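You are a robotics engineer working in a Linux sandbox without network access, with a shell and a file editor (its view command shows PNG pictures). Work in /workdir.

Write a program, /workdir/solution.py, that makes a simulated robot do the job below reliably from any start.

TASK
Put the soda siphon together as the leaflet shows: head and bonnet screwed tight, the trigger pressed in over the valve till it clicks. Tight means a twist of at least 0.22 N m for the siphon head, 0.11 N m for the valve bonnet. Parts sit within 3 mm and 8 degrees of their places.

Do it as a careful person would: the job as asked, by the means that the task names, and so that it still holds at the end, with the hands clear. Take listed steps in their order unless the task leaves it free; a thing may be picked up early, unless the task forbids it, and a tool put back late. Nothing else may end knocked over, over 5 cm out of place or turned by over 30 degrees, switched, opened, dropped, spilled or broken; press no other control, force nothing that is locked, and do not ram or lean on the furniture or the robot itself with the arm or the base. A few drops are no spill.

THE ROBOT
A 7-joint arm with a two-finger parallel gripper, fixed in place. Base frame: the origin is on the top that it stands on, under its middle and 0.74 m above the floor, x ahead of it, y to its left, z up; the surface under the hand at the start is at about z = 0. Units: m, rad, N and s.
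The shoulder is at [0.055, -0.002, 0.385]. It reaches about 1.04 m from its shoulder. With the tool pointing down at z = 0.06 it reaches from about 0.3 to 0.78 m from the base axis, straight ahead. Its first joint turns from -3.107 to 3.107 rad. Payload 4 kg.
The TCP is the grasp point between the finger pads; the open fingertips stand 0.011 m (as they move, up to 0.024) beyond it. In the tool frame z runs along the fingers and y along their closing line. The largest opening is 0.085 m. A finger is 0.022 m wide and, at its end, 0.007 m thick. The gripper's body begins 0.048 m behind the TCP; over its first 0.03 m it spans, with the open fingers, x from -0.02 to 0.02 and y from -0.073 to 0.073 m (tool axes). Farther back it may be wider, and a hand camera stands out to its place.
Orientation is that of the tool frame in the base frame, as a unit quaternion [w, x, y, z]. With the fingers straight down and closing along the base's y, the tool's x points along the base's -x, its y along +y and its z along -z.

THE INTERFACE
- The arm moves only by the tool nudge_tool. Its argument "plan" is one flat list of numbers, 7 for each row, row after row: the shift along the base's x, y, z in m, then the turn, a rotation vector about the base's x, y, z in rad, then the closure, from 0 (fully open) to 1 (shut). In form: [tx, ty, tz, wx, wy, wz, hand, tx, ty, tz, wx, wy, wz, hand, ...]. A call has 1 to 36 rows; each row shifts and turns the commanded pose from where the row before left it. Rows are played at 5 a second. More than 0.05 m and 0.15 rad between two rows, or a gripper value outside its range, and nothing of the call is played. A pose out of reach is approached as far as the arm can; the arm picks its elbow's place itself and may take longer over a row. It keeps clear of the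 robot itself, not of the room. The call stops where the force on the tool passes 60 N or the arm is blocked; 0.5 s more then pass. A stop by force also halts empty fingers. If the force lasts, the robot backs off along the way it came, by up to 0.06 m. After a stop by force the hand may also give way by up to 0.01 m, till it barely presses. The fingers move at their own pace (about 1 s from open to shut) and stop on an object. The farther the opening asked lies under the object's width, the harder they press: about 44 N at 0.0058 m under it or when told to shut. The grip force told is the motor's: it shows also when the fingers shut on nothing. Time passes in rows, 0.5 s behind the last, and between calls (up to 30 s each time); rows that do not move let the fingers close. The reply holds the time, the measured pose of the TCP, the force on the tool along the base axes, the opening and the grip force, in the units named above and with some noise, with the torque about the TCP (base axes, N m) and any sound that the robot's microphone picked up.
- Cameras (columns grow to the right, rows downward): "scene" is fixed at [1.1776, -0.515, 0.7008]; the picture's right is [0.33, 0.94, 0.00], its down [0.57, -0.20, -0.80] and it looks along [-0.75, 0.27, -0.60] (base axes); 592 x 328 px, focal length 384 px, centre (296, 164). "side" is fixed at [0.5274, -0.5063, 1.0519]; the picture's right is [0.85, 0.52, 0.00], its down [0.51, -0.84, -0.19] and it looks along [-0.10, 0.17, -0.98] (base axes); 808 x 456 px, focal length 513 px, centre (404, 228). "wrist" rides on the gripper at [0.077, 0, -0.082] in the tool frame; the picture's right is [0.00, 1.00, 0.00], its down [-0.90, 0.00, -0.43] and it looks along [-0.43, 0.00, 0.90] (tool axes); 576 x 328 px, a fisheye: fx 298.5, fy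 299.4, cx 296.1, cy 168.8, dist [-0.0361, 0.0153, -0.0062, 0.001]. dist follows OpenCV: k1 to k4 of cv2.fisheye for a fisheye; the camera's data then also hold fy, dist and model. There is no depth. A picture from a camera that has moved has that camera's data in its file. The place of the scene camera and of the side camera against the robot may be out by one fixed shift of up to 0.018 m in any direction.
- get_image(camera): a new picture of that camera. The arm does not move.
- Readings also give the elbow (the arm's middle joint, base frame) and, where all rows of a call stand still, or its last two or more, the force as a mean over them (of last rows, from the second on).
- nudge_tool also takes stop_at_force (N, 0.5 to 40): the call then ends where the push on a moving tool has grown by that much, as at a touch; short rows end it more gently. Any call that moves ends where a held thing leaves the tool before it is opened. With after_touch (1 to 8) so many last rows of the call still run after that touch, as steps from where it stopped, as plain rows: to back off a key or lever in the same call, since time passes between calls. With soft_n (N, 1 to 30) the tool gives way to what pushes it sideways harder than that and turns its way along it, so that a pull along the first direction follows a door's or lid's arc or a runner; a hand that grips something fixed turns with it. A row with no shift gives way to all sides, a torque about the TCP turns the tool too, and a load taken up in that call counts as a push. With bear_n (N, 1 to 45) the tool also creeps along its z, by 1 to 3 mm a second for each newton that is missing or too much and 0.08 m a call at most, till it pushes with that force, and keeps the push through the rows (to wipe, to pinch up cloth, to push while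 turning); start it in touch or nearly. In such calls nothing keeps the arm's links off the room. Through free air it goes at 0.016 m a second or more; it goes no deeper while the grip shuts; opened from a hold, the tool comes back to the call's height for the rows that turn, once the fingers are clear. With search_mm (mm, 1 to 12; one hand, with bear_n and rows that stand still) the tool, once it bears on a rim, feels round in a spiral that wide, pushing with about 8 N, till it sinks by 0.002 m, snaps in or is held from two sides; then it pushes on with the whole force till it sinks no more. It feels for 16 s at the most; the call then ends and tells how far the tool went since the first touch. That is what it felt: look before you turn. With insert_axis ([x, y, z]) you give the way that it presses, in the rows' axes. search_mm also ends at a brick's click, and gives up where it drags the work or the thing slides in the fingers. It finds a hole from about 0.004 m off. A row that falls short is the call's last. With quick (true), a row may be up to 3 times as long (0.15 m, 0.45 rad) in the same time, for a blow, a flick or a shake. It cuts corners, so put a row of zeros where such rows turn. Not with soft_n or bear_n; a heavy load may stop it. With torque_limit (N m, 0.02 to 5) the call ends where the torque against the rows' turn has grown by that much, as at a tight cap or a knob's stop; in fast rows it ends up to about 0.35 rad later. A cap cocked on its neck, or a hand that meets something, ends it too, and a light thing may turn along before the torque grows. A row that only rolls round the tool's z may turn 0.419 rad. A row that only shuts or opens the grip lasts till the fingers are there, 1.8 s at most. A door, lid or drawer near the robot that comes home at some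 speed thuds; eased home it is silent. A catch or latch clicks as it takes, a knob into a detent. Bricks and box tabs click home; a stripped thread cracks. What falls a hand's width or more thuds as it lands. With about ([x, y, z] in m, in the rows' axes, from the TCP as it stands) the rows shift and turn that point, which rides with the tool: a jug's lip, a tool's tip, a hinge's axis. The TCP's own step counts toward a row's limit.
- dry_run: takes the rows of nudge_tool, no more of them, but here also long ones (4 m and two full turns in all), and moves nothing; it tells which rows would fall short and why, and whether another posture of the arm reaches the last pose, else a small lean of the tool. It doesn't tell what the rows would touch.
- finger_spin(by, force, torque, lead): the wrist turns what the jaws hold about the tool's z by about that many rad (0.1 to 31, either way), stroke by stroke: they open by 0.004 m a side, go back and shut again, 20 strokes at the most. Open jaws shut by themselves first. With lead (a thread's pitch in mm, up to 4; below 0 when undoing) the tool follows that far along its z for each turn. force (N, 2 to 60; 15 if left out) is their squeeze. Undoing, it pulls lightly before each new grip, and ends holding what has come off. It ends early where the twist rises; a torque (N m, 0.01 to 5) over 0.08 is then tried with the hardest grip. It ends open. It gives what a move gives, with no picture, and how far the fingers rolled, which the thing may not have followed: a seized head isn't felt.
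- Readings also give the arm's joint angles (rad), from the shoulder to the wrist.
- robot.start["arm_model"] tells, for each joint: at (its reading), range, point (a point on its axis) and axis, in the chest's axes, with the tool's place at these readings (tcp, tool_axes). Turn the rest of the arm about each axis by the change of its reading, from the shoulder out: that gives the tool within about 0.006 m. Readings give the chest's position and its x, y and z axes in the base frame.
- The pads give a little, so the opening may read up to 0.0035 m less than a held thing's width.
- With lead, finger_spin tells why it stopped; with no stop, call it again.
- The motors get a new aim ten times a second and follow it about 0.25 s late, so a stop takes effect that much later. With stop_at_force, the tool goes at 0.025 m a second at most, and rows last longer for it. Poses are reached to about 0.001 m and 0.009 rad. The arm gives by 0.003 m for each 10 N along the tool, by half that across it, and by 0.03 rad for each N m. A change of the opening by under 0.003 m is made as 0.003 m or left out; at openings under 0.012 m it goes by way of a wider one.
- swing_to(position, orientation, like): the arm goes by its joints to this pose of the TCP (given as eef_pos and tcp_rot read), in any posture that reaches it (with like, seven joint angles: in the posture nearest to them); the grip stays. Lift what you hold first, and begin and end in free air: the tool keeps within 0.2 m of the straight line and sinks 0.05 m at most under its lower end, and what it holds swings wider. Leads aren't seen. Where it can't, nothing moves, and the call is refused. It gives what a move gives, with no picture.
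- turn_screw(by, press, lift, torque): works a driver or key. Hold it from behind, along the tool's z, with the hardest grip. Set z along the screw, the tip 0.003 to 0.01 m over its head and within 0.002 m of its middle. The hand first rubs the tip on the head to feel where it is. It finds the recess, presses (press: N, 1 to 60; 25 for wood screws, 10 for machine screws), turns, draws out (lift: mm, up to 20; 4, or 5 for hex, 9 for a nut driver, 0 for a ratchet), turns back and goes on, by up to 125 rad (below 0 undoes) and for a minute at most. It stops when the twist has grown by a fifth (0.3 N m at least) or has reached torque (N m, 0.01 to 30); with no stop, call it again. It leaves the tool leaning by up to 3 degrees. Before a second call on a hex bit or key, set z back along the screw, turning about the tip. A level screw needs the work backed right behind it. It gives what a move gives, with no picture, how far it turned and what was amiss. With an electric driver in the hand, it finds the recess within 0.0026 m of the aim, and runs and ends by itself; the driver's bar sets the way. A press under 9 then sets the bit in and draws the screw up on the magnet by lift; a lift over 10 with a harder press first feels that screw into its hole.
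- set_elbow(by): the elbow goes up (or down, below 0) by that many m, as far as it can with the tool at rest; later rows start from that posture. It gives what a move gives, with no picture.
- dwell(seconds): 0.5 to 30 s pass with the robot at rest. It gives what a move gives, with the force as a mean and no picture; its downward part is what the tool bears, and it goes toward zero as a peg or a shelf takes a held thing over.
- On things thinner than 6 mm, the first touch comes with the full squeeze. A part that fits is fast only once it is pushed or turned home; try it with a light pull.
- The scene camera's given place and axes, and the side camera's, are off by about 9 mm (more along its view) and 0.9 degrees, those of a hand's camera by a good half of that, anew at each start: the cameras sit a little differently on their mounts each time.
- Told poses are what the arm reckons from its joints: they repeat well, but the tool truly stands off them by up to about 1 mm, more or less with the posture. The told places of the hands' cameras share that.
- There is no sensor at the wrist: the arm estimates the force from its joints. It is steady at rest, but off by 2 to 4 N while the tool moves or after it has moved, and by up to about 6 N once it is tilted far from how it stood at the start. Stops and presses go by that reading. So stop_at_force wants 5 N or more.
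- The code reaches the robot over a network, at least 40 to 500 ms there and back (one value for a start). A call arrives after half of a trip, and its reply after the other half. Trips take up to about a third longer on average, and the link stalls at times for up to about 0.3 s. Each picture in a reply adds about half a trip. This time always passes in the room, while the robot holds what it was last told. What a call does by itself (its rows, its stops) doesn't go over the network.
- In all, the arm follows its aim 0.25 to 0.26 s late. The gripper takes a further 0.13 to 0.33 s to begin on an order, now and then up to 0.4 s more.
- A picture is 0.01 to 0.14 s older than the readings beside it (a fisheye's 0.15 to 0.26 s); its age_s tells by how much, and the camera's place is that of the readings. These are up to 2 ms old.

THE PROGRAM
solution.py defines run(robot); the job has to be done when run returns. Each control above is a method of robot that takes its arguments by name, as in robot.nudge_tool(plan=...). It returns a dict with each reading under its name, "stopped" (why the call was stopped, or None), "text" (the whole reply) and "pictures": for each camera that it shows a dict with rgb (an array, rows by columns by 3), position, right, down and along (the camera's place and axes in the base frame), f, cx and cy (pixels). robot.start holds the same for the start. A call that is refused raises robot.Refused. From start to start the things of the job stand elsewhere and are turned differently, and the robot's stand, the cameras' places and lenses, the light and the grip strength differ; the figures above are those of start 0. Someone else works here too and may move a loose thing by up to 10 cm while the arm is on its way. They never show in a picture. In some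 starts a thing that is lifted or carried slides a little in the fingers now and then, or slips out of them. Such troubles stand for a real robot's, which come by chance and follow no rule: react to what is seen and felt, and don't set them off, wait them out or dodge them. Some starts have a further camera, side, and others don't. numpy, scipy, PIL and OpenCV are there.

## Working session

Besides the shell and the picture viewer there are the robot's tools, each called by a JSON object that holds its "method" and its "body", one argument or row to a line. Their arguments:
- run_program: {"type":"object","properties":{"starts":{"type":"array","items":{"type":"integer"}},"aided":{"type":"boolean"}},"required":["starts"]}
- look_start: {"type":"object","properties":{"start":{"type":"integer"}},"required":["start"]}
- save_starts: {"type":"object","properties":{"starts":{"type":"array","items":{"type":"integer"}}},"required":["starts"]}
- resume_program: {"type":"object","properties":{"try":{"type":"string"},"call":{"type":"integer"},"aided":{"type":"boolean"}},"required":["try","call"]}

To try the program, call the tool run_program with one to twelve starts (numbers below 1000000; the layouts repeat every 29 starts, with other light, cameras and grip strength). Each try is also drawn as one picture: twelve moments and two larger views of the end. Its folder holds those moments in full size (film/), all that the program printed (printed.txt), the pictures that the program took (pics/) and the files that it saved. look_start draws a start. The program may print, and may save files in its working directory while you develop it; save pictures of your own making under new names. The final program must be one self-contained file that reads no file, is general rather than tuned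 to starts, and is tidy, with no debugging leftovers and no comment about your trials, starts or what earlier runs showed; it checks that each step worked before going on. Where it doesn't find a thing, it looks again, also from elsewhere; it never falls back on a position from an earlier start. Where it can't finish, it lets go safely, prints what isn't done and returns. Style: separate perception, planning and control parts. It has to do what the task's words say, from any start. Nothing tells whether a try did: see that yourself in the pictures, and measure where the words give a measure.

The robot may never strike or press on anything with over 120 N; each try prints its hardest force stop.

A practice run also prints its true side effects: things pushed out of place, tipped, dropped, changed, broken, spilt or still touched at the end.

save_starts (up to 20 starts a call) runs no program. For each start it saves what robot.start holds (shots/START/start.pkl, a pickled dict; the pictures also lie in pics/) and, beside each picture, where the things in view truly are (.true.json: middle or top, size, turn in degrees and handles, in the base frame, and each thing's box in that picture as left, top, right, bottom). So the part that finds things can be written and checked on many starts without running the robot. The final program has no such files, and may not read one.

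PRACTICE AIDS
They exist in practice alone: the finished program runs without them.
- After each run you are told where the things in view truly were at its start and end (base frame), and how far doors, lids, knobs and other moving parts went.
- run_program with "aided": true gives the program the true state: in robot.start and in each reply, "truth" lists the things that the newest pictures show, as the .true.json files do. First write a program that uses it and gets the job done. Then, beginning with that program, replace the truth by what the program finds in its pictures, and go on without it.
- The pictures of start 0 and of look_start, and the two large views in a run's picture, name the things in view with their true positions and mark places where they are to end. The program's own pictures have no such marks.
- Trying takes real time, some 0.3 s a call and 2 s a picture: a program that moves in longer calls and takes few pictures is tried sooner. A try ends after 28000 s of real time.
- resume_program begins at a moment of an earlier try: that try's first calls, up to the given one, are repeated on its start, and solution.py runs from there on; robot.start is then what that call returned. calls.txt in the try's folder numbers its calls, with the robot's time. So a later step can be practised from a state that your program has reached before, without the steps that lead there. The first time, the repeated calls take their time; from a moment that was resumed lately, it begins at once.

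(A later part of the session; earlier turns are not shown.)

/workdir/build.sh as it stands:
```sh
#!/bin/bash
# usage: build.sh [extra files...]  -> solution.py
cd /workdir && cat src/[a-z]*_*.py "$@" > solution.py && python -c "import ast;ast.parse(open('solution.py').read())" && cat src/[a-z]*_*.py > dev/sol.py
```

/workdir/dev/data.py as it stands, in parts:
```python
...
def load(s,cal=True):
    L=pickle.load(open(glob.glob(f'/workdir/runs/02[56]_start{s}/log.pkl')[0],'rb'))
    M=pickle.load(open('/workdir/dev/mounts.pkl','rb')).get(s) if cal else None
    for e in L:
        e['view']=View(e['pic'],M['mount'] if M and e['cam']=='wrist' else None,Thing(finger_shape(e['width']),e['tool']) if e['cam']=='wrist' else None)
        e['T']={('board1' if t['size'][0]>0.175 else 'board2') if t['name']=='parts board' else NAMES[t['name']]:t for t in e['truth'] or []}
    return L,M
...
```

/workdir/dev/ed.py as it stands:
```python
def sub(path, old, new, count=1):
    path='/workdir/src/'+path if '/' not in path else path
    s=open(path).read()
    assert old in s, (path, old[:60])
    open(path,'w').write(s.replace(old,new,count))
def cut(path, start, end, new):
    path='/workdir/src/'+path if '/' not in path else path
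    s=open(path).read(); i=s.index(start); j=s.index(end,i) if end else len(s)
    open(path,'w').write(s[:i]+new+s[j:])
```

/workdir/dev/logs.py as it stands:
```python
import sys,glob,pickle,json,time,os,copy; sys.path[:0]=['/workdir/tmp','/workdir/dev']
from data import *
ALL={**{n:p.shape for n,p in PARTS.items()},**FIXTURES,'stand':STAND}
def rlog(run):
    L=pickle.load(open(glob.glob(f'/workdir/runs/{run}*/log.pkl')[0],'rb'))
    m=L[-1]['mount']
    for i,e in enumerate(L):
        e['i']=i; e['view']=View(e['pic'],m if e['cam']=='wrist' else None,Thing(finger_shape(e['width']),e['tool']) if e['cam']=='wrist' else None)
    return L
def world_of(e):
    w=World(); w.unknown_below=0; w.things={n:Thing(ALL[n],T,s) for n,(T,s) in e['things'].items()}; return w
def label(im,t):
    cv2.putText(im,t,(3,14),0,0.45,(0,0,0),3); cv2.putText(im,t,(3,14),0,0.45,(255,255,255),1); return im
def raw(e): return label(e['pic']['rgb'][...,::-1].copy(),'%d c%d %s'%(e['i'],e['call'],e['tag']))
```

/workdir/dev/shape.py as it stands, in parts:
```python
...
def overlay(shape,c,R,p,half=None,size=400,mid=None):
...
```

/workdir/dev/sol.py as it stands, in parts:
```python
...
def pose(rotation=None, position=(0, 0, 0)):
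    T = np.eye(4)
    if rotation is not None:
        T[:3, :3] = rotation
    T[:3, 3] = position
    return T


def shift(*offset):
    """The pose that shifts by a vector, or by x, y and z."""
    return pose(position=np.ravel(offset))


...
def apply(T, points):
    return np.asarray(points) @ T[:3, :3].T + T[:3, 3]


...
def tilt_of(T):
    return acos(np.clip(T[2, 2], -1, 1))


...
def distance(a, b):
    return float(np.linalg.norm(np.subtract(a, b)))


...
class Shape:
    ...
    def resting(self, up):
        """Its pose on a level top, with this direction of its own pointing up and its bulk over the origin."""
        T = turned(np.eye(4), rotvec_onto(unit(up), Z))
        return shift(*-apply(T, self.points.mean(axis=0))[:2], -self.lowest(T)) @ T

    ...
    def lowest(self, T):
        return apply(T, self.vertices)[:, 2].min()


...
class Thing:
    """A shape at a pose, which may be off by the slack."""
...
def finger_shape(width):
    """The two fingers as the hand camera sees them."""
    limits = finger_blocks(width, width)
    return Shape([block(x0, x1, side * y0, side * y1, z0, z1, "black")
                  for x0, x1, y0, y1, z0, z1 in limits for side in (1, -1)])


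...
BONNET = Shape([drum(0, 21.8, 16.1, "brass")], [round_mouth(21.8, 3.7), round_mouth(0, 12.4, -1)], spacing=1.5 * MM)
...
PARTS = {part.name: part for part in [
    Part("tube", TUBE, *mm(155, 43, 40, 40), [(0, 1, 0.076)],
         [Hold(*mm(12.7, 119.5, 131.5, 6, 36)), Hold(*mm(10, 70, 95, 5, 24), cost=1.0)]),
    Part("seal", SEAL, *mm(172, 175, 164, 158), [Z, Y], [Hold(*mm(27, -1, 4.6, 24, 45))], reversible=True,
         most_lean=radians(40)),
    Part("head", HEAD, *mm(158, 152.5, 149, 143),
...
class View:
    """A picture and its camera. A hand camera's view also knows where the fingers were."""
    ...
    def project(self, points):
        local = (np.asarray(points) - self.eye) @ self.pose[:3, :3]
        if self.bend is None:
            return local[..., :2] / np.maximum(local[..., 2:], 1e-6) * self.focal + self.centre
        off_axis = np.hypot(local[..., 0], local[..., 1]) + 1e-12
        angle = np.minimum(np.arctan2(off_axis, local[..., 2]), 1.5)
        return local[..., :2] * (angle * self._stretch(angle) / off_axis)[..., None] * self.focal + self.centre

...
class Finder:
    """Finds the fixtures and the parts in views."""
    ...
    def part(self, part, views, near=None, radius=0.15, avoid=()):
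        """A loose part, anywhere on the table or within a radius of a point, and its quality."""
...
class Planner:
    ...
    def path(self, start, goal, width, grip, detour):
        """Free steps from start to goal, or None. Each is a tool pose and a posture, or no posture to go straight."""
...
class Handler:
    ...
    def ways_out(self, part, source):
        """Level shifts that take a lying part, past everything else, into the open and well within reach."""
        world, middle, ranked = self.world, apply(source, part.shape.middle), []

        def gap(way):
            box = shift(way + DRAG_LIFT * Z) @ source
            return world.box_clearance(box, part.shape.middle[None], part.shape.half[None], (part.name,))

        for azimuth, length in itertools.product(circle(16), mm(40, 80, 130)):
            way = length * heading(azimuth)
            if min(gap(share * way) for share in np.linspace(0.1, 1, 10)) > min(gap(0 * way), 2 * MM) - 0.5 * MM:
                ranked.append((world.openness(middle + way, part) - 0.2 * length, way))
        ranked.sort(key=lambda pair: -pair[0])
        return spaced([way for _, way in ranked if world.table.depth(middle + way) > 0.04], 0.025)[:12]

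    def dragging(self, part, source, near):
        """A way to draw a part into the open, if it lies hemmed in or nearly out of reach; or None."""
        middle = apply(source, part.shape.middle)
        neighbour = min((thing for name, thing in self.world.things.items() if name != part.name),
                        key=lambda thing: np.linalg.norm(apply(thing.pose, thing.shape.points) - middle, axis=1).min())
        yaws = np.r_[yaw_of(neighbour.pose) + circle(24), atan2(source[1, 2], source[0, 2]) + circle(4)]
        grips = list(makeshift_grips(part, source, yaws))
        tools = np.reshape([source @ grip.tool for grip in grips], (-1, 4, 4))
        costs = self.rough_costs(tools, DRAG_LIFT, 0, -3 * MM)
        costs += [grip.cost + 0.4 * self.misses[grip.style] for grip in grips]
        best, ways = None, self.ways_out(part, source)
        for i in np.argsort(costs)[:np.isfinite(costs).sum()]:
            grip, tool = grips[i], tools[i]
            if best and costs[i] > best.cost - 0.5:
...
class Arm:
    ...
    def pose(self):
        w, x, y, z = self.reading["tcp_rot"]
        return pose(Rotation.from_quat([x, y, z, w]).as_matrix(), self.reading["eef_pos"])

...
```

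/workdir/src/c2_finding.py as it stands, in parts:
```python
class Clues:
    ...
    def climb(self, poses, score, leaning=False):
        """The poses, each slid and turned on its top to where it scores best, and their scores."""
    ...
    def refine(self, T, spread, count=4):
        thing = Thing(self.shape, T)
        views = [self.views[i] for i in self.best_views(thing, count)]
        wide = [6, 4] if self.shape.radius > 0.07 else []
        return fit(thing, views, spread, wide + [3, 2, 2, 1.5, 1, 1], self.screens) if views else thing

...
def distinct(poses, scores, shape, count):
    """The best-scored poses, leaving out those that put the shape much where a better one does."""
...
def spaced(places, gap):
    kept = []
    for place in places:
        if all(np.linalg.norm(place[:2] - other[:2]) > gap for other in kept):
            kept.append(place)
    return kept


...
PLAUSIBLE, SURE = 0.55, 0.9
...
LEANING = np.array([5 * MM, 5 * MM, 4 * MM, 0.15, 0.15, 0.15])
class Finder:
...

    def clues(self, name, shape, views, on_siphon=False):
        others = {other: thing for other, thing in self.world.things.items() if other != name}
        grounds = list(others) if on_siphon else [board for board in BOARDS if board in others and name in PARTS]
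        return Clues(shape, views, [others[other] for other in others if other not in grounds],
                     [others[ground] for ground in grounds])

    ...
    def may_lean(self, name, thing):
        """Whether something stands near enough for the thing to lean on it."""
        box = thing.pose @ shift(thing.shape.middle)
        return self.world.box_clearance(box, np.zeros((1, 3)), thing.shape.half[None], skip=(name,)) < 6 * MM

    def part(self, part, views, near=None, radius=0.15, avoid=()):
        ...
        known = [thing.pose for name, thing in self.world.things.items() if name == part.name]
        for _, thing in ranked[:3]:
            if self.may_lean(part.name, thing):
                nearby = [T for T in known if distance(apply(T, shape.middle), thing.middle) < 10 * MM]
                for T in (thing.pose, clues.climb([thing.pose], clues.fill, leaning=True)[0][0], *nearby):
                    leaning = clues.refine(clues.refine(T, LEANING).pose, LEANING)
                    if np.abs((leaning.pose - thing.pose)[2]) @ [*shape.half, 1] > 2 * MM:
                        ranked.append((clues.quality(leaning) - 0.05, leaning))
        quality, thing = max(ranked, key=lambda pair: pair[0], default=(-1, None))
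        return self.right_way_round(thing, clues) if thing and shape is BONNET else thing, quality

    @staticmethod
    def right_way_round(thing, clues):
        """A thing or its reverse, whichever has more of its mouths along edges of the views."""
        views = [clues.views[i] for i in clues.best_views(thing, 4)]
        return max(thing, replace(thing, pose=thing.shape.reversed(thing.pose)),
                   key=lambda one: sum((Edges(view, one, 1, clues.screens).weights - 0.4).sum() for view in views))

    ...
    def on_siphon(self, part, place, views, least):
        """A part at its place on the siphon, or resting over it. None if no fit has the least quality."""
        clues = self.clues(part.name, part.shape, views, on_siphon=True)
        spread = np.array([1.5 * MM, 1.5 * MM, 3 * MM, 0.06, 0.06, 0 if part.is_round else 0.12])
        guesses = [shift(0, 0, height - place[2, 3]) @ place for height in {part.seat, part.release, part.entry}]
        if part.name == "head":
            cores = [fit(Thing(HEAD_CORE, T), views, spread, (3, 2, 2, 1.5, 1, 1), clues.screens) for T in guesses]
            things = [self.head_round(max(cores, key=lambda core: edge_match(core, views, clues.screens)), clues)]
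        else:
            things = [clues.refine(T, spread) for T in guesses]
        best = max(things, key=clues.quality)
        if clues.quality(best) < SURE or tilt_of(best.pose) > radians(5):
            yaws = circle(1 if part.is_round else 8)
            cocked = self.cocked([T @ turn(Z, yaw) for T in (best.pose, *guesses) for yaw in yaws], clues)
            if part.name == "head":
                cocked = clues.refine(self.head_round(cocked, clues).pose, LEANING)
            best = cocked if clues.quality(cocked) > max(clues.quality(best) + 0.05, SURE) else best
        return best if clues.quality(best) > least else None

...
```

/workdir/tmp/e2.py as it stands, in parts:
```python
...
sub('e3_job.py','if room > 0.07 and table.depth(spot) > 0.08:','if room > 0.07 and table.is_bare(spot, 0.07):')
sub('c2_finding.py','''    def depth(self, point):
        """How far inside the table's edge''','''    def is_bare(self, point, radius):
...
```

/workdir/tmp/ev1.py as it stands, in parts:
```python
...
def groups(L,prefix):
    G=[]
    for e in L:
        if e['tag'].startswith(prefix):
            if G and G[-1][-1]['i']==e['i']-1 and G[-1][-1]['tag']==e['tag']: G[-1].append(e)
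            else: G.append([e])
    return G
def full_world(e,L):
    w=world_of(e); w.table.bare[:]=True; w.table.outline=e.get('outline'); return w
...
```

```bash
cd /workdir && cat > tmp/ln0.py <<'E'
# collects close-view pairs of parts that lie in no plain resting pose
import sys; sys.path[:0]=['dev','tmp']
from logs import *
from ev1 import groups
D=[]; seen={}
for d in sorted(glob.glob('/workdir/runs/0[2-9]*_start*/log.pkl')):
    run=d.split('/')[-2]
    if int(run[:3])<25: continue
    L=pickle.load(open(d,'rb'))
    if not L or 'outline' not in L[0]: continue
    for i,e in enumerate(L): e['i']=i
    m=L[-1]['mount']
    for G in groups(L,'locate:'):
        n=G[0]['tag'].split(':')[1]; C=[]
        for e in G:
            if n not in e['T']: continue
            v=View(e['pic'],m); c=np.array(e['T'][n]['centre'])
            if abs(distance(v.eye,c)-.18)<.07 and np.abs(v.project(c)-[296,127]).max()<70: C.append(e)
        if len(C)<2: continue
        t=C[1]['T'][n]; p=PARTS[n]
        plain=any(abs(np.degrees(tilt_of(p.shape.resting(u)))-x)<4 and min(abs(apply(p.shape.resting(u),p.shape.middle)[2]+h-t['centre'][2]) for h in (0,.012,.024))<.0025 for u in p.rests for x in ([t['tilt'],180-t['tilt']] if p.reversible else [t['tilt']]))
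        if plain or t['centre'][2]>.1: continue
        key=(n,tuple(np.round(t['centre'],2))); seen[key]=seen.get(key,0)+1
        if seen[key]>3: continue
        D.append(dict(run=run,n=n,E=C[:3],mount=m,t=t)); print(run,C[1]['call'],n,t['centre'],t['tilt'])
pickle.dump(D,open('tmp/ln.pkl','wb'))
E
python tmp/ln0.py | wc -l
cat > tmp/ln.py <<'E'
import sys; sys.path[:0]=['dev','tmp']
from logs import *
from ev1 import full_world
D=pickle.load(open('tmp/ln.pkl','rb'))
def views(d,k=2): return [View(e['pic'],d['mount'],Thing(finger_shape(e['width']),e['tool'])) for e in d['E'][:k]]
if __name__=='__main__':
  for i,d in list(enumerate(D))[int(sys.argv[1])::2]:
    n,t=d['n'],d['t']; w=full_world(d['E'][0],None); w.things.pop(n,None); t0=time.process_time()
    th,q=Finder(w).part(PARTS[n],views(d),np.array(t['centre']))
    print('%02d'%i,d['run'],'c%d'%d['E'][1]['call'],n,'q %.2f'%q,*(['err %.1f tilt %.0f/%d'%(distance(th.middle,t['centre'])*1e3,np.degrees(tilt_of(th.pose)),t['tilt'])] if th else []),'cpu %.1f'%(time.process_time()-t0),flush=True)
E
export OMP_NUM_THREADS=1; (python tmp/ln.py 0 > tmp/a.txt & python tmp/ln.py 1 > tmp/b.txt; wait); sort tmp/a.txt tmp/b.txt | tee tmp/ln_old.txt
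```

```text
102
00 028_start0 c34 tube q 1.40 err 0.7 tilt 0/0 cpu 1.5
01 028_start2 c30 tube q 1.52 err 1.2 tilt 0/0 cpu 1.4
02 028_start2 c42 tube q 1.43 err 1.1 tilt 0/0 cpu 1.2
03 028_start2 c54 tube q 1.35 err 1.3 tilt 0/0 cpu 1.1
04 029_start3 c33 tube q 1.52 err 0.3 tilt 0/0 cpu 1.6
05 029_start6 c31 tube q 1.11 err 0.7 tilt 0/0 cpu 0.9
06 030_start10 c32 tube q 1.49 err 0.5 tilt 0/0 cpu 1.4
07 030_start4 c32 tube q 1.44 err 0.6 tilt 0/0 cpu 1.3
08 030_start9 c34 tube q 1.46 err 0.4 tilt 0/0 cpu 2.0
09 031_start13 c34 tube q 1.47 err 0.4 tilt 0/0 cpu 1.8
10 031_start14 c31 tube q 1.45 err 0.5 tilt 0/0 cpu 1.7
100 049_start122 c79 tube q 1.60 err 1.7 tilt 95/95 cpu 1.2
101 049_start123 c33 tube q 1.42 err 0.5 tilt 0/0 cpu 1.0
11 032_start17 c34 tube q 1.34 err 0.7 tilt 0/0 cpu 1.5
12 032_start20 c30 tube q 1.48 err 0.4 tilt 0/0 cpu 1.4
13 032_start22 c32 tube q 1.51 err 0.9 tilt 0/0 cpu 1.7
14 032_start24 c33 tube q 1.43 err 1.0 tilt 0/0 cpu 1.5
15 032_start26 c33 tube q 1.40 err 0.7 tilt 0/0 cpu 1.3
16 033_start23 c32 tube q 1.53 err 0.4 tilt 0/0 cpu 1.1
17 033_start27 c31 tube q 1.42 err 0.5 tilt 0/0 cpu 1.1
18 033_start29 c35 tube q 1.51 err 0.8 tilt 0/0 cpu 1.4
19 033_start30 c30 tube q 1.45 err 0.5 tilt 0/0 cpu 1.4
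20 033_start32 c34 tube q 1.45 err 0.4 tilt 0/0 cpu 0.9
21 033_start34 c30 tube q 1.50 err 0.3 tilt 0/0 cpu 1.2
22 035_start30 c30 tube q 1.53 err 0.4 tilt 0/0 cpu 1.5
23 035_start30 c303 trigger q 1.16 err 0.5 tilt 71/69 cpu 1.4
24 035_start37 c34 tube q 1.45 err 0.3 tilt 0/0 cpu 1.4
25 035_start38 c35 tube q 1.51 err 0.5 tilt 0/0 cpu 1.9
26 035_start40 c31 tube q 1.46 err 0.5 tilt 0/0 cpu 1.2
27 035_start41 c34 tube q 1.01 err 0.5 tilt 0/0 cpu 0.9
28 035_start42 c34 tube q 1.53 err 0.7 tilt 0/0 cpu 1.5
29 035_start43 c30 tube q 1.48 err 0.5 tilt 0/0 cpu 1.4
30 038_start46 c34 tube q 1.39 err 1.1 tilt 0/0 cpu 1.0
31 038_start47 c31 tube q 1.45 err 0.4 tilt 0/0 cpu 1.5
32 038_start49 c30 tube q 1.51 err 0.7 tilt 0/0 cpu 1.6
33 038_start49 c120 head q 1.48 err 0.8 tilt 112/112 cpu 2.1
34 038_start50 c38 tube q 1.48 err 0.6 tilt 0/0 cpu 1.5
35 038_start50 c354 trigger q 1.41 err 0.7 tilt 85/84 cpu 1.8
36 038_start51 c33 tube q 1.55 err 1.4 tilt 0/0 cpu 1.1
37 038_start52 c32 tube q 1.55 err 0.8 tilt 0/0 cpu 1.1
38 038_start52 c52 tube q 1.55 err 1.3 tilt 0/0 cpu 1.5
39 038_start53 c35 tube q 1.42 err 0.7 tilt 0/0 cpu 1.3
40 038_start54 c34 tube q 1.20 err 1.8 tilt 0/0 cpu 1.6
41 038_start55 c35 tube q 1.49 err 0.3 tilt 0/0 cpu 1.4
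42 038_start56 c33 tube q 1.44 err 0.3 tilt 0/0 cpu 1.4
43 038_start56 c52 tube q 1.45 err 0.4 tilt 0/0 cpu 1.2
44 038_start57 c34 tube q 1.57 err 0.4 tilt 0/0 cpu 1.4
45 038_start58 c30 tube q 1.50 err 0.6 tilt 0/0 cpu 1.1
46 039_start46 c34 tube q 1.38 err 1.1 tilt 0/0 cpu 1.4
47 039_start49 c30 tube q 1.52 err 0.5 tilt 0/0 cpu 1.5
48 039_start54 c34 tube q 1.34 err 0.5 tilt 0/0 cpu 1.4
49 039_start54 c56 tube q 1.51 err 3.3 tilt 92/92 cpu 1.4
50 039_start57 c34 tube q 1.57 err 0.4 tilt 0/0 cpu 1.0
51 039_start59 c34 tube q 1.37 err 0.4 tilt 0/0 cpu 1.1
52 039_start59 c1676 trigger q 1.27 err 0.7 tilt 70/69 cpu 1.2
53 039_start61 c33 tube q 1.43 err 0.7 tilt 0/0 cpu 1.5
54 039_start62 c35 tube q 1.46 err 0.6 tilt 0/0 cpu 1.2
55 039_start62 c114 tube q 1.60 err 0.7 tilt 93/92 cpu 1.3
56 039_start63 c30 tube q 1.51 err 1.1 tilt 0/0 cpu 1.1
57 039_start64 c31 tube q 1.10 err 0.7 tilt 0/0 cpu 1.2
58 039_start65 c34 tube q 1.21 err 0.7 tilt 0/0 cpu 1.5
59 039_start66 c35 tube q 1.36 err 0.8 tilt 0/0 cpu 1.5
60 040_start67 c34 tube q 1.45 err 0.8 tilt 0/0 cpu 1.5
61 040_start68 c35 tube q 1.47 err 0.4 tilt 0/0 cpu 1.3
62 040_start69 c32 tube q 1.52 err 0.4 tilt 0/0 cpu 1.1
63 040_start70 c34 tube q 1.36 err 0.8 tilt 0/0 cpu 1.3
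64 040_start71 c32 tube q 1.44 err 0.7 tilt 0/0 cpu 1.4
65 040_start72 c30 tube q 1.50 err 1.2 tilt 0/0 cpu 1.1
66 040_start73 c34 tube q 1.44 err 0.5 tilt 0/0 cpu 1.3
67 040_start74 c34 tube q 1.39 err 1.1 tilt 0/0 cpu 1.1
68 040_start74 c291 trigger q 1.02 err 1.3 tilt 76/76 cpu 1.4
69 040_start76 c31 tube q 1.51 err 0.7 tilt 0/0 cpu 1.5
70 040_start77 c35 tube q 1.50 err 0.7 tilt 0/0 cpu 1.0
71 040_start78 c84 tube q 1.57 err 0.4 tilt 96/96 cpu 1.8
72 041_start79 c30 tube q 1.51 err 0.5 tilt 0/0 cpu 1.1
73 041_start79 c323 trigger q 1.41 err 1.1 tilt 85/84 cpu 1.2
74 041_start80 c33 tube q 1.41 err 0.7 tilt 0/0 cpu 1.3
75 041_start82 c34 tube q 1.39 err 0.8 tilt 0/0 cpu 1.1
76 041_start83 c34 tube q 1.15 err 2.0 tilt 1/0 cpu 1.5
77 041_start84 c37 tube q 1.43 err 0.5 tilt 0/0 cpu 1.1
78 041_start86 c34 tube q 1.49 err 0.5 tilt 0/0 cpu 1.4
79 041_start88 c333 trigger q 1.18 err 0.9 tilt 71/69 cpu 1.4
80 041_start90 c360 trigger q 0.45 err 150.6 tilt 36/81 cpu 1.5
81 044_start91 c37 tube q 1.47 err 0.5 tilt 0/0 cpu 1.1
82 044_start92 c30 tube q 1.52 err 1.1 tilt 0/0 cpu 1.1
83 044_start93 c33 tube q 1.36 err 0.6 tilt 0/0 cpu 1.0
84 044_start94 c32 tube q 1.41 err 0.6 tilt 0/0 cpu 1.3
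85 044_start95 c34 tube q 1.55 err 0.3 tilt 0/0 cpu 1.4
86 044_start97 c34 tube q 1.47 err 0.5 tilt 0/0 cpu 1.2
87 044_start98 c31 tube q 1.42 err 0.7 tilt 0/0 cpu 1.0
88 044_start99 c32 tube q 1.12 err 0.8 tilt 0/0 cpu 1.4
89 047_start102 c35 tube q 1.51 err 1.0 tilt 0/0 cpu 1.6
90 047_start103 c34 tube q 1.44 err 0.4 tilt 0/0 cpu 1.2
91 047_start103 c289 trigger q 1.28 err 0.4 tilt 75/76 cpu 1.3
92 047_start105 c32 tube q 1.31 err 0.4 tilt 0/0 cpu 1.1
93 047_start106 c35 tube q 1.44 err 1.1 tilt 0/0 cpu 1.3
94 047_start112 c117 head q 0.81 err 4.8 tilt 100/123 cpu 2.1
95 049_start120 c362 trigger q 0.65 err 14.1 tilt 33/71 cpu 1.3
96 049_start120 c384 trigger q 0.89 err 16.7 tilt 9/71 cpu 1.8
97 049_start120 c403 trigger q 0.47 err 7.2 tilt 35/71 cpu 1.4
98 049_start120 c442 trigger q 0.85 err 100.0 tilt 180/66 cpu 1.1
99 049_start122 c55 tube q 1.71 err 0.9 tilt 92/93 cpu 1.4
```

```bash
cd /workdir && python - <<'E'
import pickle
D=pickle.load(open('tmp/ln.pkl','rb')); D=[d for d in D if not(d['n']=='tube' and d['t']['tilt']<5) and d['run']!='041_start90']
pickle.dump(D,open('tmp/ln.pkl','wb')); print([(i,d['run'],d['n']) for i,d in enumerate(D)])
E
cat > tmp/ln1.py <<'E'
from ln import *
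ims=[]
for i in map(int,sys.argv[1:]):
    d=D[i]; n,t=d['n'],d['t']; w=full_world(d['E'][0],None); w.things.pop(n,None); V=views(d)
    th,q=Finder(w).part(PARTS[n],V,np.array(t['centre']))
    ims+=[label(overlay(v,[th],mid=np.array(t['centre']),half=.065,size=400),'%d q%.2f'%(i,q)) for v in V]
while len(ims)%4: ims.append(0*ims[0])
cv2.imwrite('tmp/m1.png',np.vstack([np.hstack(ims[i:i+4]) for i in range(0,len(ims),4)]))
E
OMP_NUM_THREADS=1 python tmp/ln1.py 11 12 13 14 15; grep -n "head" runs/047_start112/trace.txt | head -30 | cut -c1-170
```

```text
[(0, '035_start30', 'trigger'), (1, '038_start49', 'head'), (2, '038_start50', 'trigger'), (3, '039_start54', 'tube'), (4, '039_start59', 'trigger'), (5, '039_start62', 'tube'), (6, '040_start74', 'trigger'), (7, '040_start78', 'tube'), (8, '041_start79', 'trigger'), (9, '041_start88', 'trigger'), (10, '047_start103', 'trigger'), (11, '047_start112', 'head'), (12, '049_start120', 'trigger'), (13, '049_start120', 'trigger'), (14, '049_start120', 'trigger'), (15, '049_start120', 'trigger'), (16, '049_start122', 'tube'), (17, '049_start122', 'tube')]
26:[97 264s] note head q1.24 n2 err[ 0.4 -0.5  0.6] tilt 99/100 yaw 18/19
27:[97 264s] locate head at [301.4 253.5  16.6]
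28:[97 264s] transfer head a90 back-4 up0 tilt17 g-0.2 c2.3
32:[113 305s] note head q1.01 n2 err[ 5.5 -8.9  8. ] tilt 0/123 yaw -3/29
33:[117 320s] note head q0.50 n2 -
34:[117 320s] note head q0.72 n1 err[ 12.2 -19.3   5.6] tilt 16/123 yaw -25/29
35:[122 337s] note head q-1.00 n2 -
36:[127 353s] note head q1.12 n2 err[-15.1  -5.8  21.6] tilt 60/123 yaw 152/29
37:[132 369s] note head q0.95 n2 err[-0.2 -0.6 -4.4] tilt 99/123 yaw 27/29
38:[135 377s] note head q1.02 n3 err[-0.4 -0.7 -4.4] tilt 99/123 yaw 28/29
40:[135 377s] locate head at [326.6 210.3  16.6] cpu 16
41:[135 377s] transfer head a72 back2 up0 tilt31 g0.1 c2.6
45:[149 408s] note head q1.53 n2 err[-0.2 -0.5  0.6] tilt 99/100 yaw 16/15
46:[157 426s] note head q1.33 n2 err[-0.1 -0.5  0.6] tilt 99/100 yaw 16/15
47:[157 426s] locate head at [302.9 250.5  16.6]
48:[157 426s] transfer head a90 back-4 up0 tilt17 g-0.2 c2.3
53:[173 468s] held head moved [0.3 0.1 0.8] rot [-0.5 -1.3  0.5] e0.60 err[-1.8 -0.   0.2] tilt 1/3 yaw 66/65
55:[175 469s] held head moved [-0.1 -0.   0.1] rot [-0.2  0.   0.1] e0.58 err[-1.1  0.3 -0.1] tilt 0/2 yaw 66/65
58:[184 487s] on_siphon head q1.29 off [-0.5 -0.   5.2] err[-0.5 -0.4 -0.6] tilt 1/0 yaw 67/65
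59:[184 487s] state_of head set on
60:[196 517s]     screw_head nudge bear_n=6,torque=0.45 [549.6 189.6 204.1] F [-1.8, -0.4, 6.6] tz 0.05 w32.0 []
61:[203 534s]     screw_head nudge bear_n=6,torque=0.45 [550.  189.9 203.8] F [-2.0, -0.5, 5.9] tz -0.07 w32.0 []
62:[210 551s]     screw_head nudge bear_n=6,torque=0.45 [549.7 189.5 202.9] F [-2.1, -0.3, 4.6] tz -0.08 w32.0 []
63:[217 568s]     screw_head nudge bear_n=6,torque=0.45 [549.7 189.4 201.6] F [-0.7, -1.1, 4.2] tz -0.01 w32.0 []
64:[224 585s]     screw_head nudge bear_n=6,torque=0.45 [550.4 190.6 200.4] F [-2.8, 1.5, 5.0] tz -0.15 w32.0 []
65:[231 602s]     screw_head nudge bear_n=6,torque=0.45 [549.9 190.3 199.8] F [0.2, -0.7, 5.9] tz 0.15 w32.0 []
66:[238 616s]     screw_head nudge bear_n=6,torque=0.45 [550.1 189.9 198.2] F [-0.1, 0.5, 0.3] tz 0.43 w31.2 ['stopped in row 9: torque']
67:[239 621s]     screw_head nudge torque=0.6 [551.5 190.2 198.3] F [1.1, -1.3, 0.8] tz 0.03 w31.6 ['stopped in row 15: torque']
68:[241 625s] screw_head wanted 45
69:[247 635s] on_siphon head q1.24 off [-0.1 -0.1 -0.7] err[ 0.9 -0.5 -0.7] tilt 1/0 yaw 47/49
```

View /workdir/tmp/m1.png

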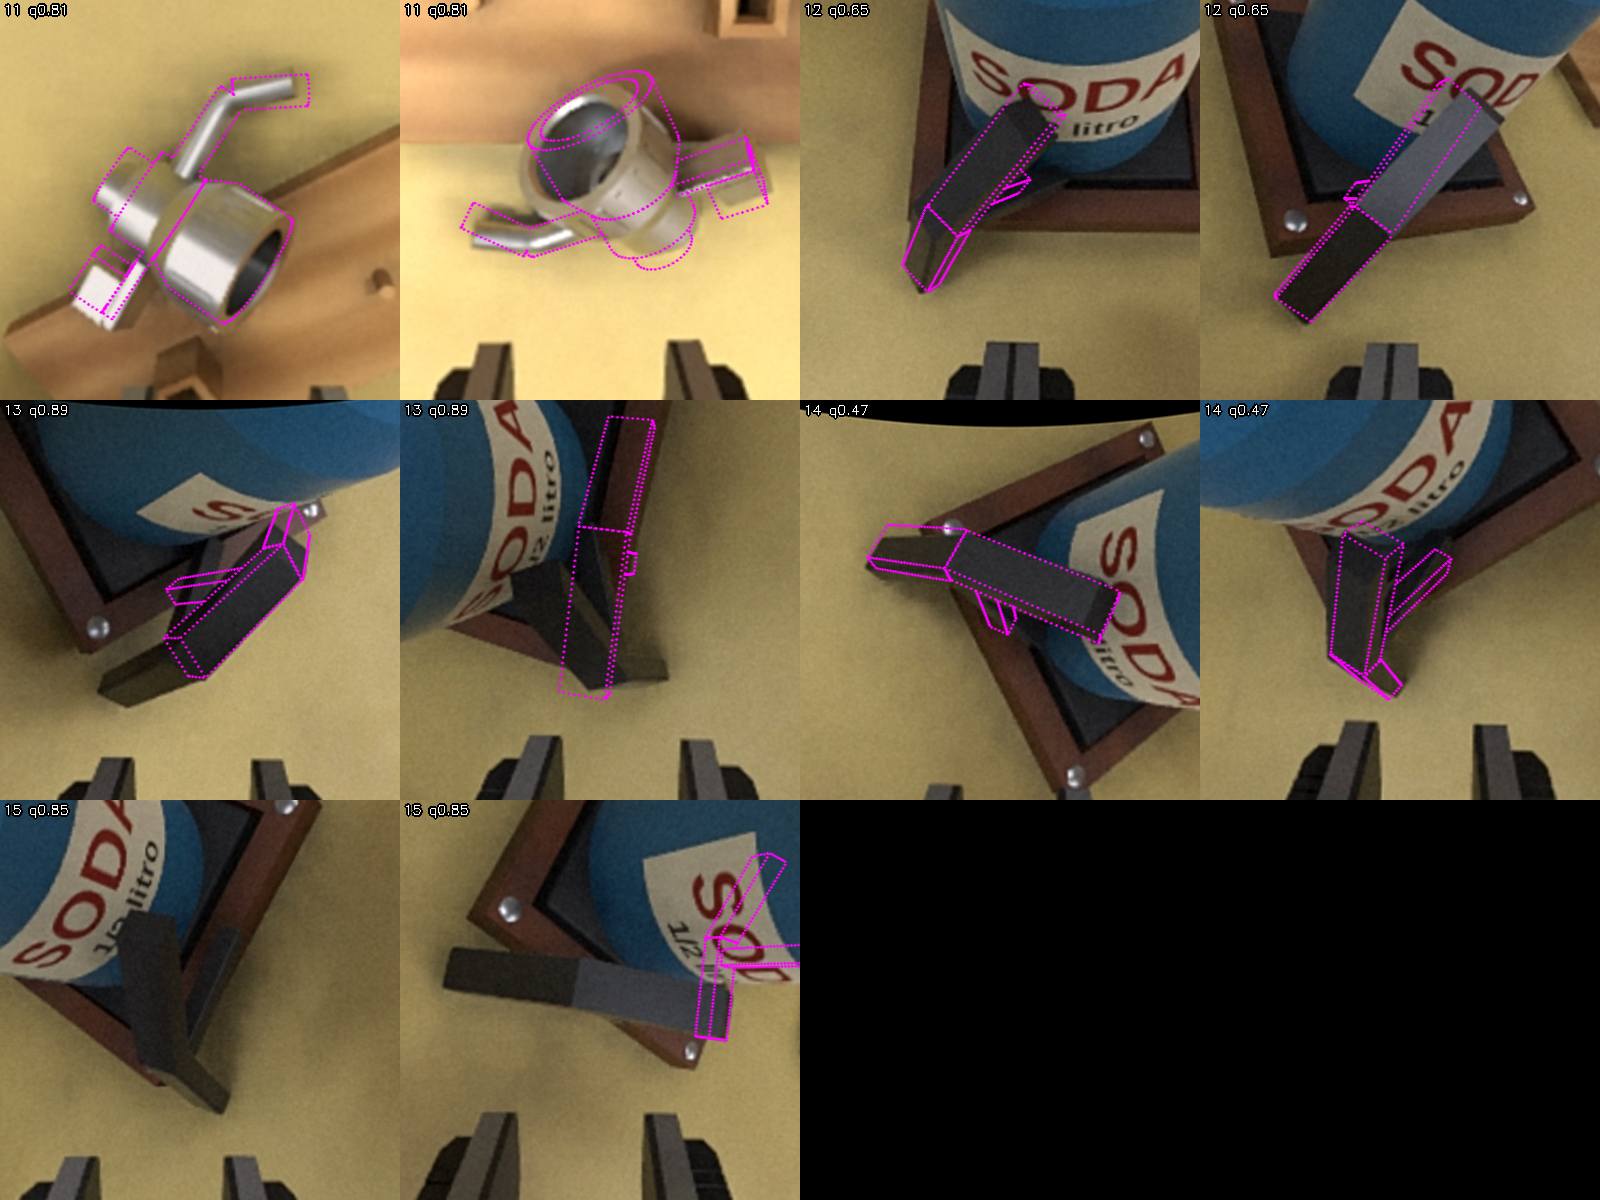

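```bash
cd /workdir && PYTHONPATH=dev python - <<'E'
from ed import *
sub('c2_finding.py','''        quality, thing = max(ranked, key=lambda pair: pair[0], default=(-1, None))
        return self.right_way_round(thing, clues) if thing and shape is BONNET else thing, quality
''','''        ranked.sort(key=lambda pair: -pair[0])
        if near is not None and len(views) > 1 and ranked and ranked[0][0] < SURE + 0.25:
            middles = spaced([thing.middle for _, thing in ranked if self.may_lean(part.name, thing)], shape.radius)
            ranked += [self.propped(part, views, middle) for middle in middles if distance(middle, near) < 0.05]
        quality, thing = max(ranked, key=lambda pair: pair[0], default=(-1, None))
        return self.right_way_round(thing, clues) if thing and shape is BONNET else thing, quality

    def propped(self, part, views, middle):
        """Quality and pose of a part that lies about a point, propped up at any angle by what stands there."""
        shape, clues = part.shape, self.clues(part.name, part.shape, views, among=True)
        seeds = [shift(middle) @ pose(axes) @ shift(-shape.middle)
                 for axes in Rotation.random(80 if part.is_round else 400, random_state=0).as_matrix()]
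        poses, fills = clues.climb([shift(0, 0, max(0, -shape.lowest(T))) @ T for T in seeds], clues.fill, leaning=True)
        things = [clues.refine(clues.refine(T, LEANING).pose, LEANING) for T in distinct(poses, fills, shape, 12)]
        return max(((clues.quality(thing) - 0.1, thing) for thing in things), key=lambda pair: pair[0])
''')
sub('c2_finding.py','''    def clues(self, name, shape, views, on_siphon=False):
''','''    def clues(self, name, shape, views, among=False):
        """The clues to a thing that stands apart from the others, or among them so that it may be in front of any."""
''')
sub('c2_finding.py','grounds = list(others) if on_siphon else','grounds = list(others) if among else')
sub('c2_finding.py','views, on_siphon=True)','views, among=True)')
E
./build.sh dev/trace.py; export OMP_NUM_THREADS=1; (python tmp/ln.py 0 > tmp/a.txt & python tmp/ln.py 1 > tmp/b.txt; wait); sort tmp/a.txt tmp/b.txt
```

```text
00 035_start30 c303 trigger q 1.16 err 0.5 tilt 71/69 cpu 1.3
01 038_start49 c120 head q 1.48 err 0.8 tilt 112/112 cpu 1.8
02 038_start50 c354 trigger q 1.41 err 0.7 tilt 85/84 cpu 1.6
03 039_start54 c56 tube q 1.51 err 3.3 tilt 92/92 cpu 1.4
04 039_start59 c1676 trigger q 1.27 err 0.7 tilt 70/69 cpu 1.3
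05 039_start62 c114 tube q 1.60 err 0.7 tilt 93/92 cpu 1.3
06 040_start74 c291 trigger q 1.02 err 1.3 tilt 76/76 cpu 3.2
07 040_start78 c84 tube q 1.57 err 0.4 tilt 96/96 cpu 1.7
08 041_start79 c323 trigger q 1.41 err 1.1 tilt 85/84 cpu 1.1
09 041_start88 c333 trigger q 1.18 err 0.9 tilt 71/69 cpu 1.3
10 047_start103 c289 trigger q 1.28 err 0.4 tilt 75/76 cpu 1.3
11 047_start112 c117 head q 1.00 err 1.7 tilt 124/123 cpu 4.4
12 049_start120 c362 trigger q 0.72 err 3.2 tilt 81/71 cpu 3.3
13 049_start120 c384 trigger q 0.89 err 16.7 tilt 9/71 cpu 4.0
14 049_start120 c403 trigger q 0.47 err 7.2 tilt 35/71 cpu 3.6
15 049_start120 c442 trigger q 1.11 err 0.2 tilt 67/66 cpu 3.2
16 049_start122 c55 tube q 1.71 err 0.9 tilt 92/93 cpu 1.5
17 049_start122 c79 tube q 1.60 err 1.7 tilt 95/95 cpu 1.2
```

```bash
cd /workdir && ls && wc -l src/*.py && diff -rq src bak/src_049; cat build.sh; cat tmp/pp.sh; sed -n 1,60p tmp/ev1.py; cat tmp/evs.py
```

```text
bak
build.sh
dev
pics
runs
shots
solution.py
src
start0
tmp
   320 src/a_geometry.py
   146 src/b_models.py
   240 src/c1_vision.py
   385 src/c2_finding.py
   321 src/d1_planning.py
   347 src/d2_handling.py
   227 src/e1_arm.py
   251 src/e2_lookout.py
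   386 src/e3_job.py
  2623 total
Files src/c2_finding.py and bak/src_049/c2_finding.py differ
Files src/d1_planning.py and bak/src_049/d1_planning.py differ
Files src/e3_job.py and bak/src_049/e3_job.py differ
#!/bin/bash
# usage: build.sh [extra files...]  -> solution.py
cd /workdir && cat src/[a-z]*_*.py "$@" > solution.py && python -c "import ast;ast.parse(open('solution.py').read())" && cat src/[a-z]*_*.py > dev/sol.py
#!/bin/bash
# usage: pp.sh SCRIPT OUT [args]
export OMP_NUM_THREADS=1; cd /workdir; s=$1; o=$2; shift; shift
A=033_start23,033_start27,033_start29,033_start32,033_start34,035_start30,035_start31,035_start37,035_start38,035_start40,035_start41,038_start46
B=035_start42,035_start43,038_start47,038_start49,038_start50,038_start51,038_start52,038_start53,038_start54,038_start55,038_start56,038_start57,038_start58
(python $s $A "$@" > tmp/a.txt 2>&1 & python $s $B "$@" > tmp/b.txt 2>&1; wait); cat tmp/a.txt tmp/b.txt > $o
# close-view location of loose parts, on logs: quality and error
import sys; sys.path[:0]=['dev','tmp']
from logs import *
def groups(L,prefix):
    G=[]
    for e in L:
        if e['tag'].startswith(prefix):
            if G and G[-1][-1]['i']==e['i']-1 and G[-1][-1]['tag']==e['tag']: G[-1].append(e)
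            else: G.append([e])
    return G
def full_world(e,L):
    w=world_of(e); w.table.bare[:]=True; w.table.outline=e.get('outline'); return w
if __name__=='__main__':
  for run in sys.argv[1].split(','):
    L=rlog(run+'/' if False else run); names=sys.argv[2].split(',') if len(sys.argv)>2 else list(PARTS); seen=set()
    for G in groups(L,'locate:'):
        n=G[0]['tag'].split(':')[1]
        if n not in names: continue
        C=[e for e in G if n in e['T'] and abs(distance(e['view'].eye,e['T'][n]['centre'])-.18)<.06 and np.abs(e['view'].project(np.array(e['T'][n]['centre']))-[296,127]).max()<60][:2]
        if len(C)<2: continue
        t=C[-1]['T'][n]; key=(n,tuple(np.round(t['centre'],2)))
        if key in seen: continue
        seen.add(key); w=full_world(C[0],L); w.things.pop(n,None); t0=time.process_time()
        th,q=Finder(w).part(PARTS[n],[e['view'] for e in C],np.array(t['centre']))
        print('L',run,'c%d'%C[-1]['call'],n,'q %.2f'%q,*(['err %.1f tilt %.0f/%d'%(distance(th.middle,t['centre'])*1e3,np.degrees(tilt_of(th.pose)),t['tilt'])] if th else []),'cpu %.1f'%(time.process_time()-t0),flush=True)
    for G in groups(L,'inspect:'):
        n=G[0]['tag'].split(':')[1]; order=list(PARTS)
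        for m in [n]+[x for x in order[order.index(n)+1:][:1]]:
            if m in('stem','spring') or m not in names: continue
            e=L[min(G[-1]['i']+1,len(L)-1)] if m!=n else G[0]
            w=full_world(e,L); w.things.pop(m,None); p=PARTS[m]
            if m not in('tube','seal','head') and 'head' not in w.things: continue
            T=w.things['bottle' if m in('tube','seal','head') else 'head'].pose; place=shift(*T[:2,3],p.seat)@turn(Z,yaw_of(T))
            if m=='trigger': place=place@shift(TRIGGER_SOCKET)
            if m=='head' and 'head' in e['things']: place=shift(place[:3,3])@turn(Z,yaw_of(e['things']['head'][0]))
            V=[e['view'] for e in G[:2]]; F=Finder(w); t0=time.process_time(); th=F.on_siphon(p,place,V,-9); q=F.clues(m,p.shape,V,True).quality(th); t=G[1]['T'].get(m) if len(G)>1 else None
            there=bool(t) and t['centre'][2]>.1 and distance(t['centre'][:2],place[:2,3])<.05
            print('S' if there else 'N',run,'c%d'%G[0]['call'],m,'q %.2f'%q,*(['err %.1f tilt %.0f/%d'%(distance(th.middle,t['centre'])*1e3,np.degrees(tilt_of(th.pose)),t['tilt'])] if there else []),'cpu %.1f'%(time.process_time()-t0),flush=True)
import sys,numpy as np,collections
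for f in sys.argv[1:]:
    D=collections.defaultdict(list); print('==',f)
    for l in open(f):
        p=l.split()
        if p and p[0] in 'LSN' and len(p)>5: D[p[0],p[3]].append((float(p[5]),float(p[7]) if p[6]=='err' else 0,float(p[-1])))
        else: print(l,end='')
    for k in sorted(D):
        a=np.array(D[k]); s=np.sort(a[:,0]); print(*k,'n',len(a),'q low',s[:3],'med %.2f'%np.median(s),'high',s[-2:],'err med %.1f'%np.median(a[:,1]),np.sort(a[:,1])[-3:],'cpu %.1f'%a[:,2].mean())
```

```bash
cd /workdir && diff -u bak/src_049/c2_finding.py src/c2_finding.py; diff -u bak/src_049/e3_job.py src/e3_job.py; diff -u bak/src_049/d1_planning.py src/d1_planning.py;  diff -u bak/src_049/e2_lookout.py src/e2_lookout.py
```

```text
--- bak/src_049/c2_finding.py	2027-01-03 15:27:21.043831442 +0000
+++ src/c2_finding.py	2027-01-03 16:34:59.579072430 +0000
@@ -207,9 +207,10 @@
     def __init__(self, world):
         self.world, self.table = world, world.table
 
-    def clues(self, name, shape, views, on_siphon=False):
+    def clues(self, name, shape, views, among=False):
+        """The clues to a thing that stands apart from the others, or among them so that it may be in front of any."""
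         others = {other: thing for other, thing in self.world.things.items() if other != name}
-        grounds = list(others) if on_siphon else [board for board in BOARDS if board in others and name in PARTS]
+        grounds = list(others) if among else [board for board in BOARDS if board in others and name in PARTS]
         return Clues(shape, views, [others[other] for other in others if other not in grounds],
                      [others[ground] for ground in grounds])
 
@@ -275,9 +276,22 @@
                     leaning = clues.refine(clues.refine(T, LEANING).pose, LEANING)
                     if np.abs((leaning.pose - thing.pose)[2]) @ [*shape.half, 1] > 2 * MM:
                         ranked.append((clues.quality(leaning) - 0.05, leaning))
+        ranked.sort(key=lambda pair: -pair[0])
+        if near is not None and len(views) > 1 and ranked and ranked[0][0] < SURE + 0.25:
+            middles = spaced([thing.middle for _, thing in ranked if self.may_lean(part.name, thing)], shape.radius)
+            ranked += [self.propped(part, views, middle) for middle in middles if distance(middle, near) < 0.05]
         quality, thing = max(ranked, key=lambda pair: pair[0], default=(-1, None))
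         return self.right_way_round(thing, clues) if thing and shape is BONNET else thing, quality
 
+    def propped(self, part, views, middle):
+        """Quality and pose of a part that lies about a point, propped up at any angle by what stands there."""
+        shape, clues = part.shape, self.clues(part.name, part.shape, views, among=True)
+        seeds = [shift(middle) @ pose(axes) @ shift(-shape.middle)
+                 for axes in Rotation.random(80 if part.is_round else 400, random_state=0).as_matrix()]
+        poses, fills = clues.climb([shift(0, 0, max(0, -shape.lowest(T))) @ T for T in seeds], clues.fill, leaning=True)
+        things = [clues.refine(clues.refine(T, LEANING).pose, LEANING) for T in distinct(poses, fills, shape, 12)]
+        return max(((clues.quality(thing) - 0.1, thing) for thing in things), key=lambda pair: pair[0])
+
     @staticmethod
     def right_way_round(thing, clues):
         """A thing or its reverse, whichever has more of its mouths along edges of the views."""
@@ -316,7 +330,7 @@
 
     def on_siphon(self, part, place, views, least):
         """A part at its place on the siphon, or resting over it. None if no fit has the least quality."""
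-        clues = self.clues(part.name, part.shape, views, on_siphon=True)
+        clues = self.clues(part.name, part.shape, views, among=True)
         spread = np.array([1.5 * MM, 1.5 * MM, 3 * MM, 0.06, 0.06, 0 if part.is_round else 0.12])
         guesses = [shift(0, 0, height - place[2, 3]) @ place for height in {part.seat, part.release, part.entry}]
         if part.name == "head":
--- bak/src_049/e3_job.py	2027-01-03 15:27:21.044190262 +0000
+++ src/e3_job.py	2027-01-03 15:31:07.389790657 +0000
@@ -324,6 +324,14 @@
 
     def next_move(self, part, source):
         """The transfer to make next, and how to put the part on the table unless it goes right onto the siphon."""
+        for caution in (1, 0.25):
+            self.world.caution = caution
+            if moves := self.possible_moves(part, source):
+                return min(moves, key=lambda move: move[0])[1:]
+        raise Setback("no way was found to take it")
+
+    def possible_moves(self, part, source):
+        """Costs, transfers and ways to put down: right onto the siphon, by way of the table, or dragging it free."""
         handler, place, near = self.handler, self.place_of(part, part.release), self.arm.joints
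         if part.name == "head":
             place = shift(place[:3, 3]) @ turn(Z, self.fastener.head_start)
@@ -337,9 +345,7 @@
         if (not moves or self.failed_picks % 3 == 2) and part.shape.lowest(source) < 1.5 * BOARD_TOP:
             dragging = handler.dragging(part, source, near)
             moves += [(0, dragging, self.fitter.drag)] if dragging else []
-        if not moves:
-            raise Setback("no way was found to take it")
-        return min(moves, key=lambda move: move[0])[1:]
+        return moves
 
     def free_spots(self, part):
         """Places on the bare table, well within reach and away from its edge, with room for a part and the hand."""
--- bak/src_049/d1_planning.py	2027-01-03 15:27:21.043978642 +0000
+++ src/d1_planning.py	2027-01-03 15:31:07.389322296 +0000
@@ -113,6 +113,7 @@
         self.doubtful = []      # names and things that the arm keeps clear of while a part is sought
         self.table, self.wall = Table(), None
         self.unknown_below = 0.3
+        self.caution = 1        # the share of each thing's slack that is kept clear
 
     def forget(self, name):
         """Takes out a part that is no longer seen, though it may still be there."""
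@@ -126,12 +127,14 @@
         for name, thing in [*self.things.items(), *self.doubtful]:
             if name in skip or np.linalg.norm(thing.middle - T[:3, 3]) > thing.shape.radius + extent:
                 continue
-            local = back @ thing.pose
+            local, slack = back @ thing.pose, self.caution * thing.slack
+            if name in BOARDS:
+                # A board's height is known far better than its place.
+                local = local @ shift(0, 0, -0.75 * slack)
             rough = np.linalg.norm(np.maximum(np.abs(apply(local, thing.shape.middle) - middles) - halves, 0), axis=1)
-            near = rough - thing.shape.radius - thing.slack < least
+            near = rough - thing.shape.radius - slack < least
             if near.any():
-                points = apply(local, thing.shape.points)
-                least = box_gap(points, middles[near], halves[near], least + thing.slack) - thing.slack
+                least = box_gap(apply(local, thing.shape.points), middles[near], halves[near], least + slack) - slack
         if self.wall is not None:
             normal, offset = self.wall
             least = min(least, offset - (apply(T, middles) @ normal + halves @ np.abs(normal @ T[:3, :3])).max())
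```

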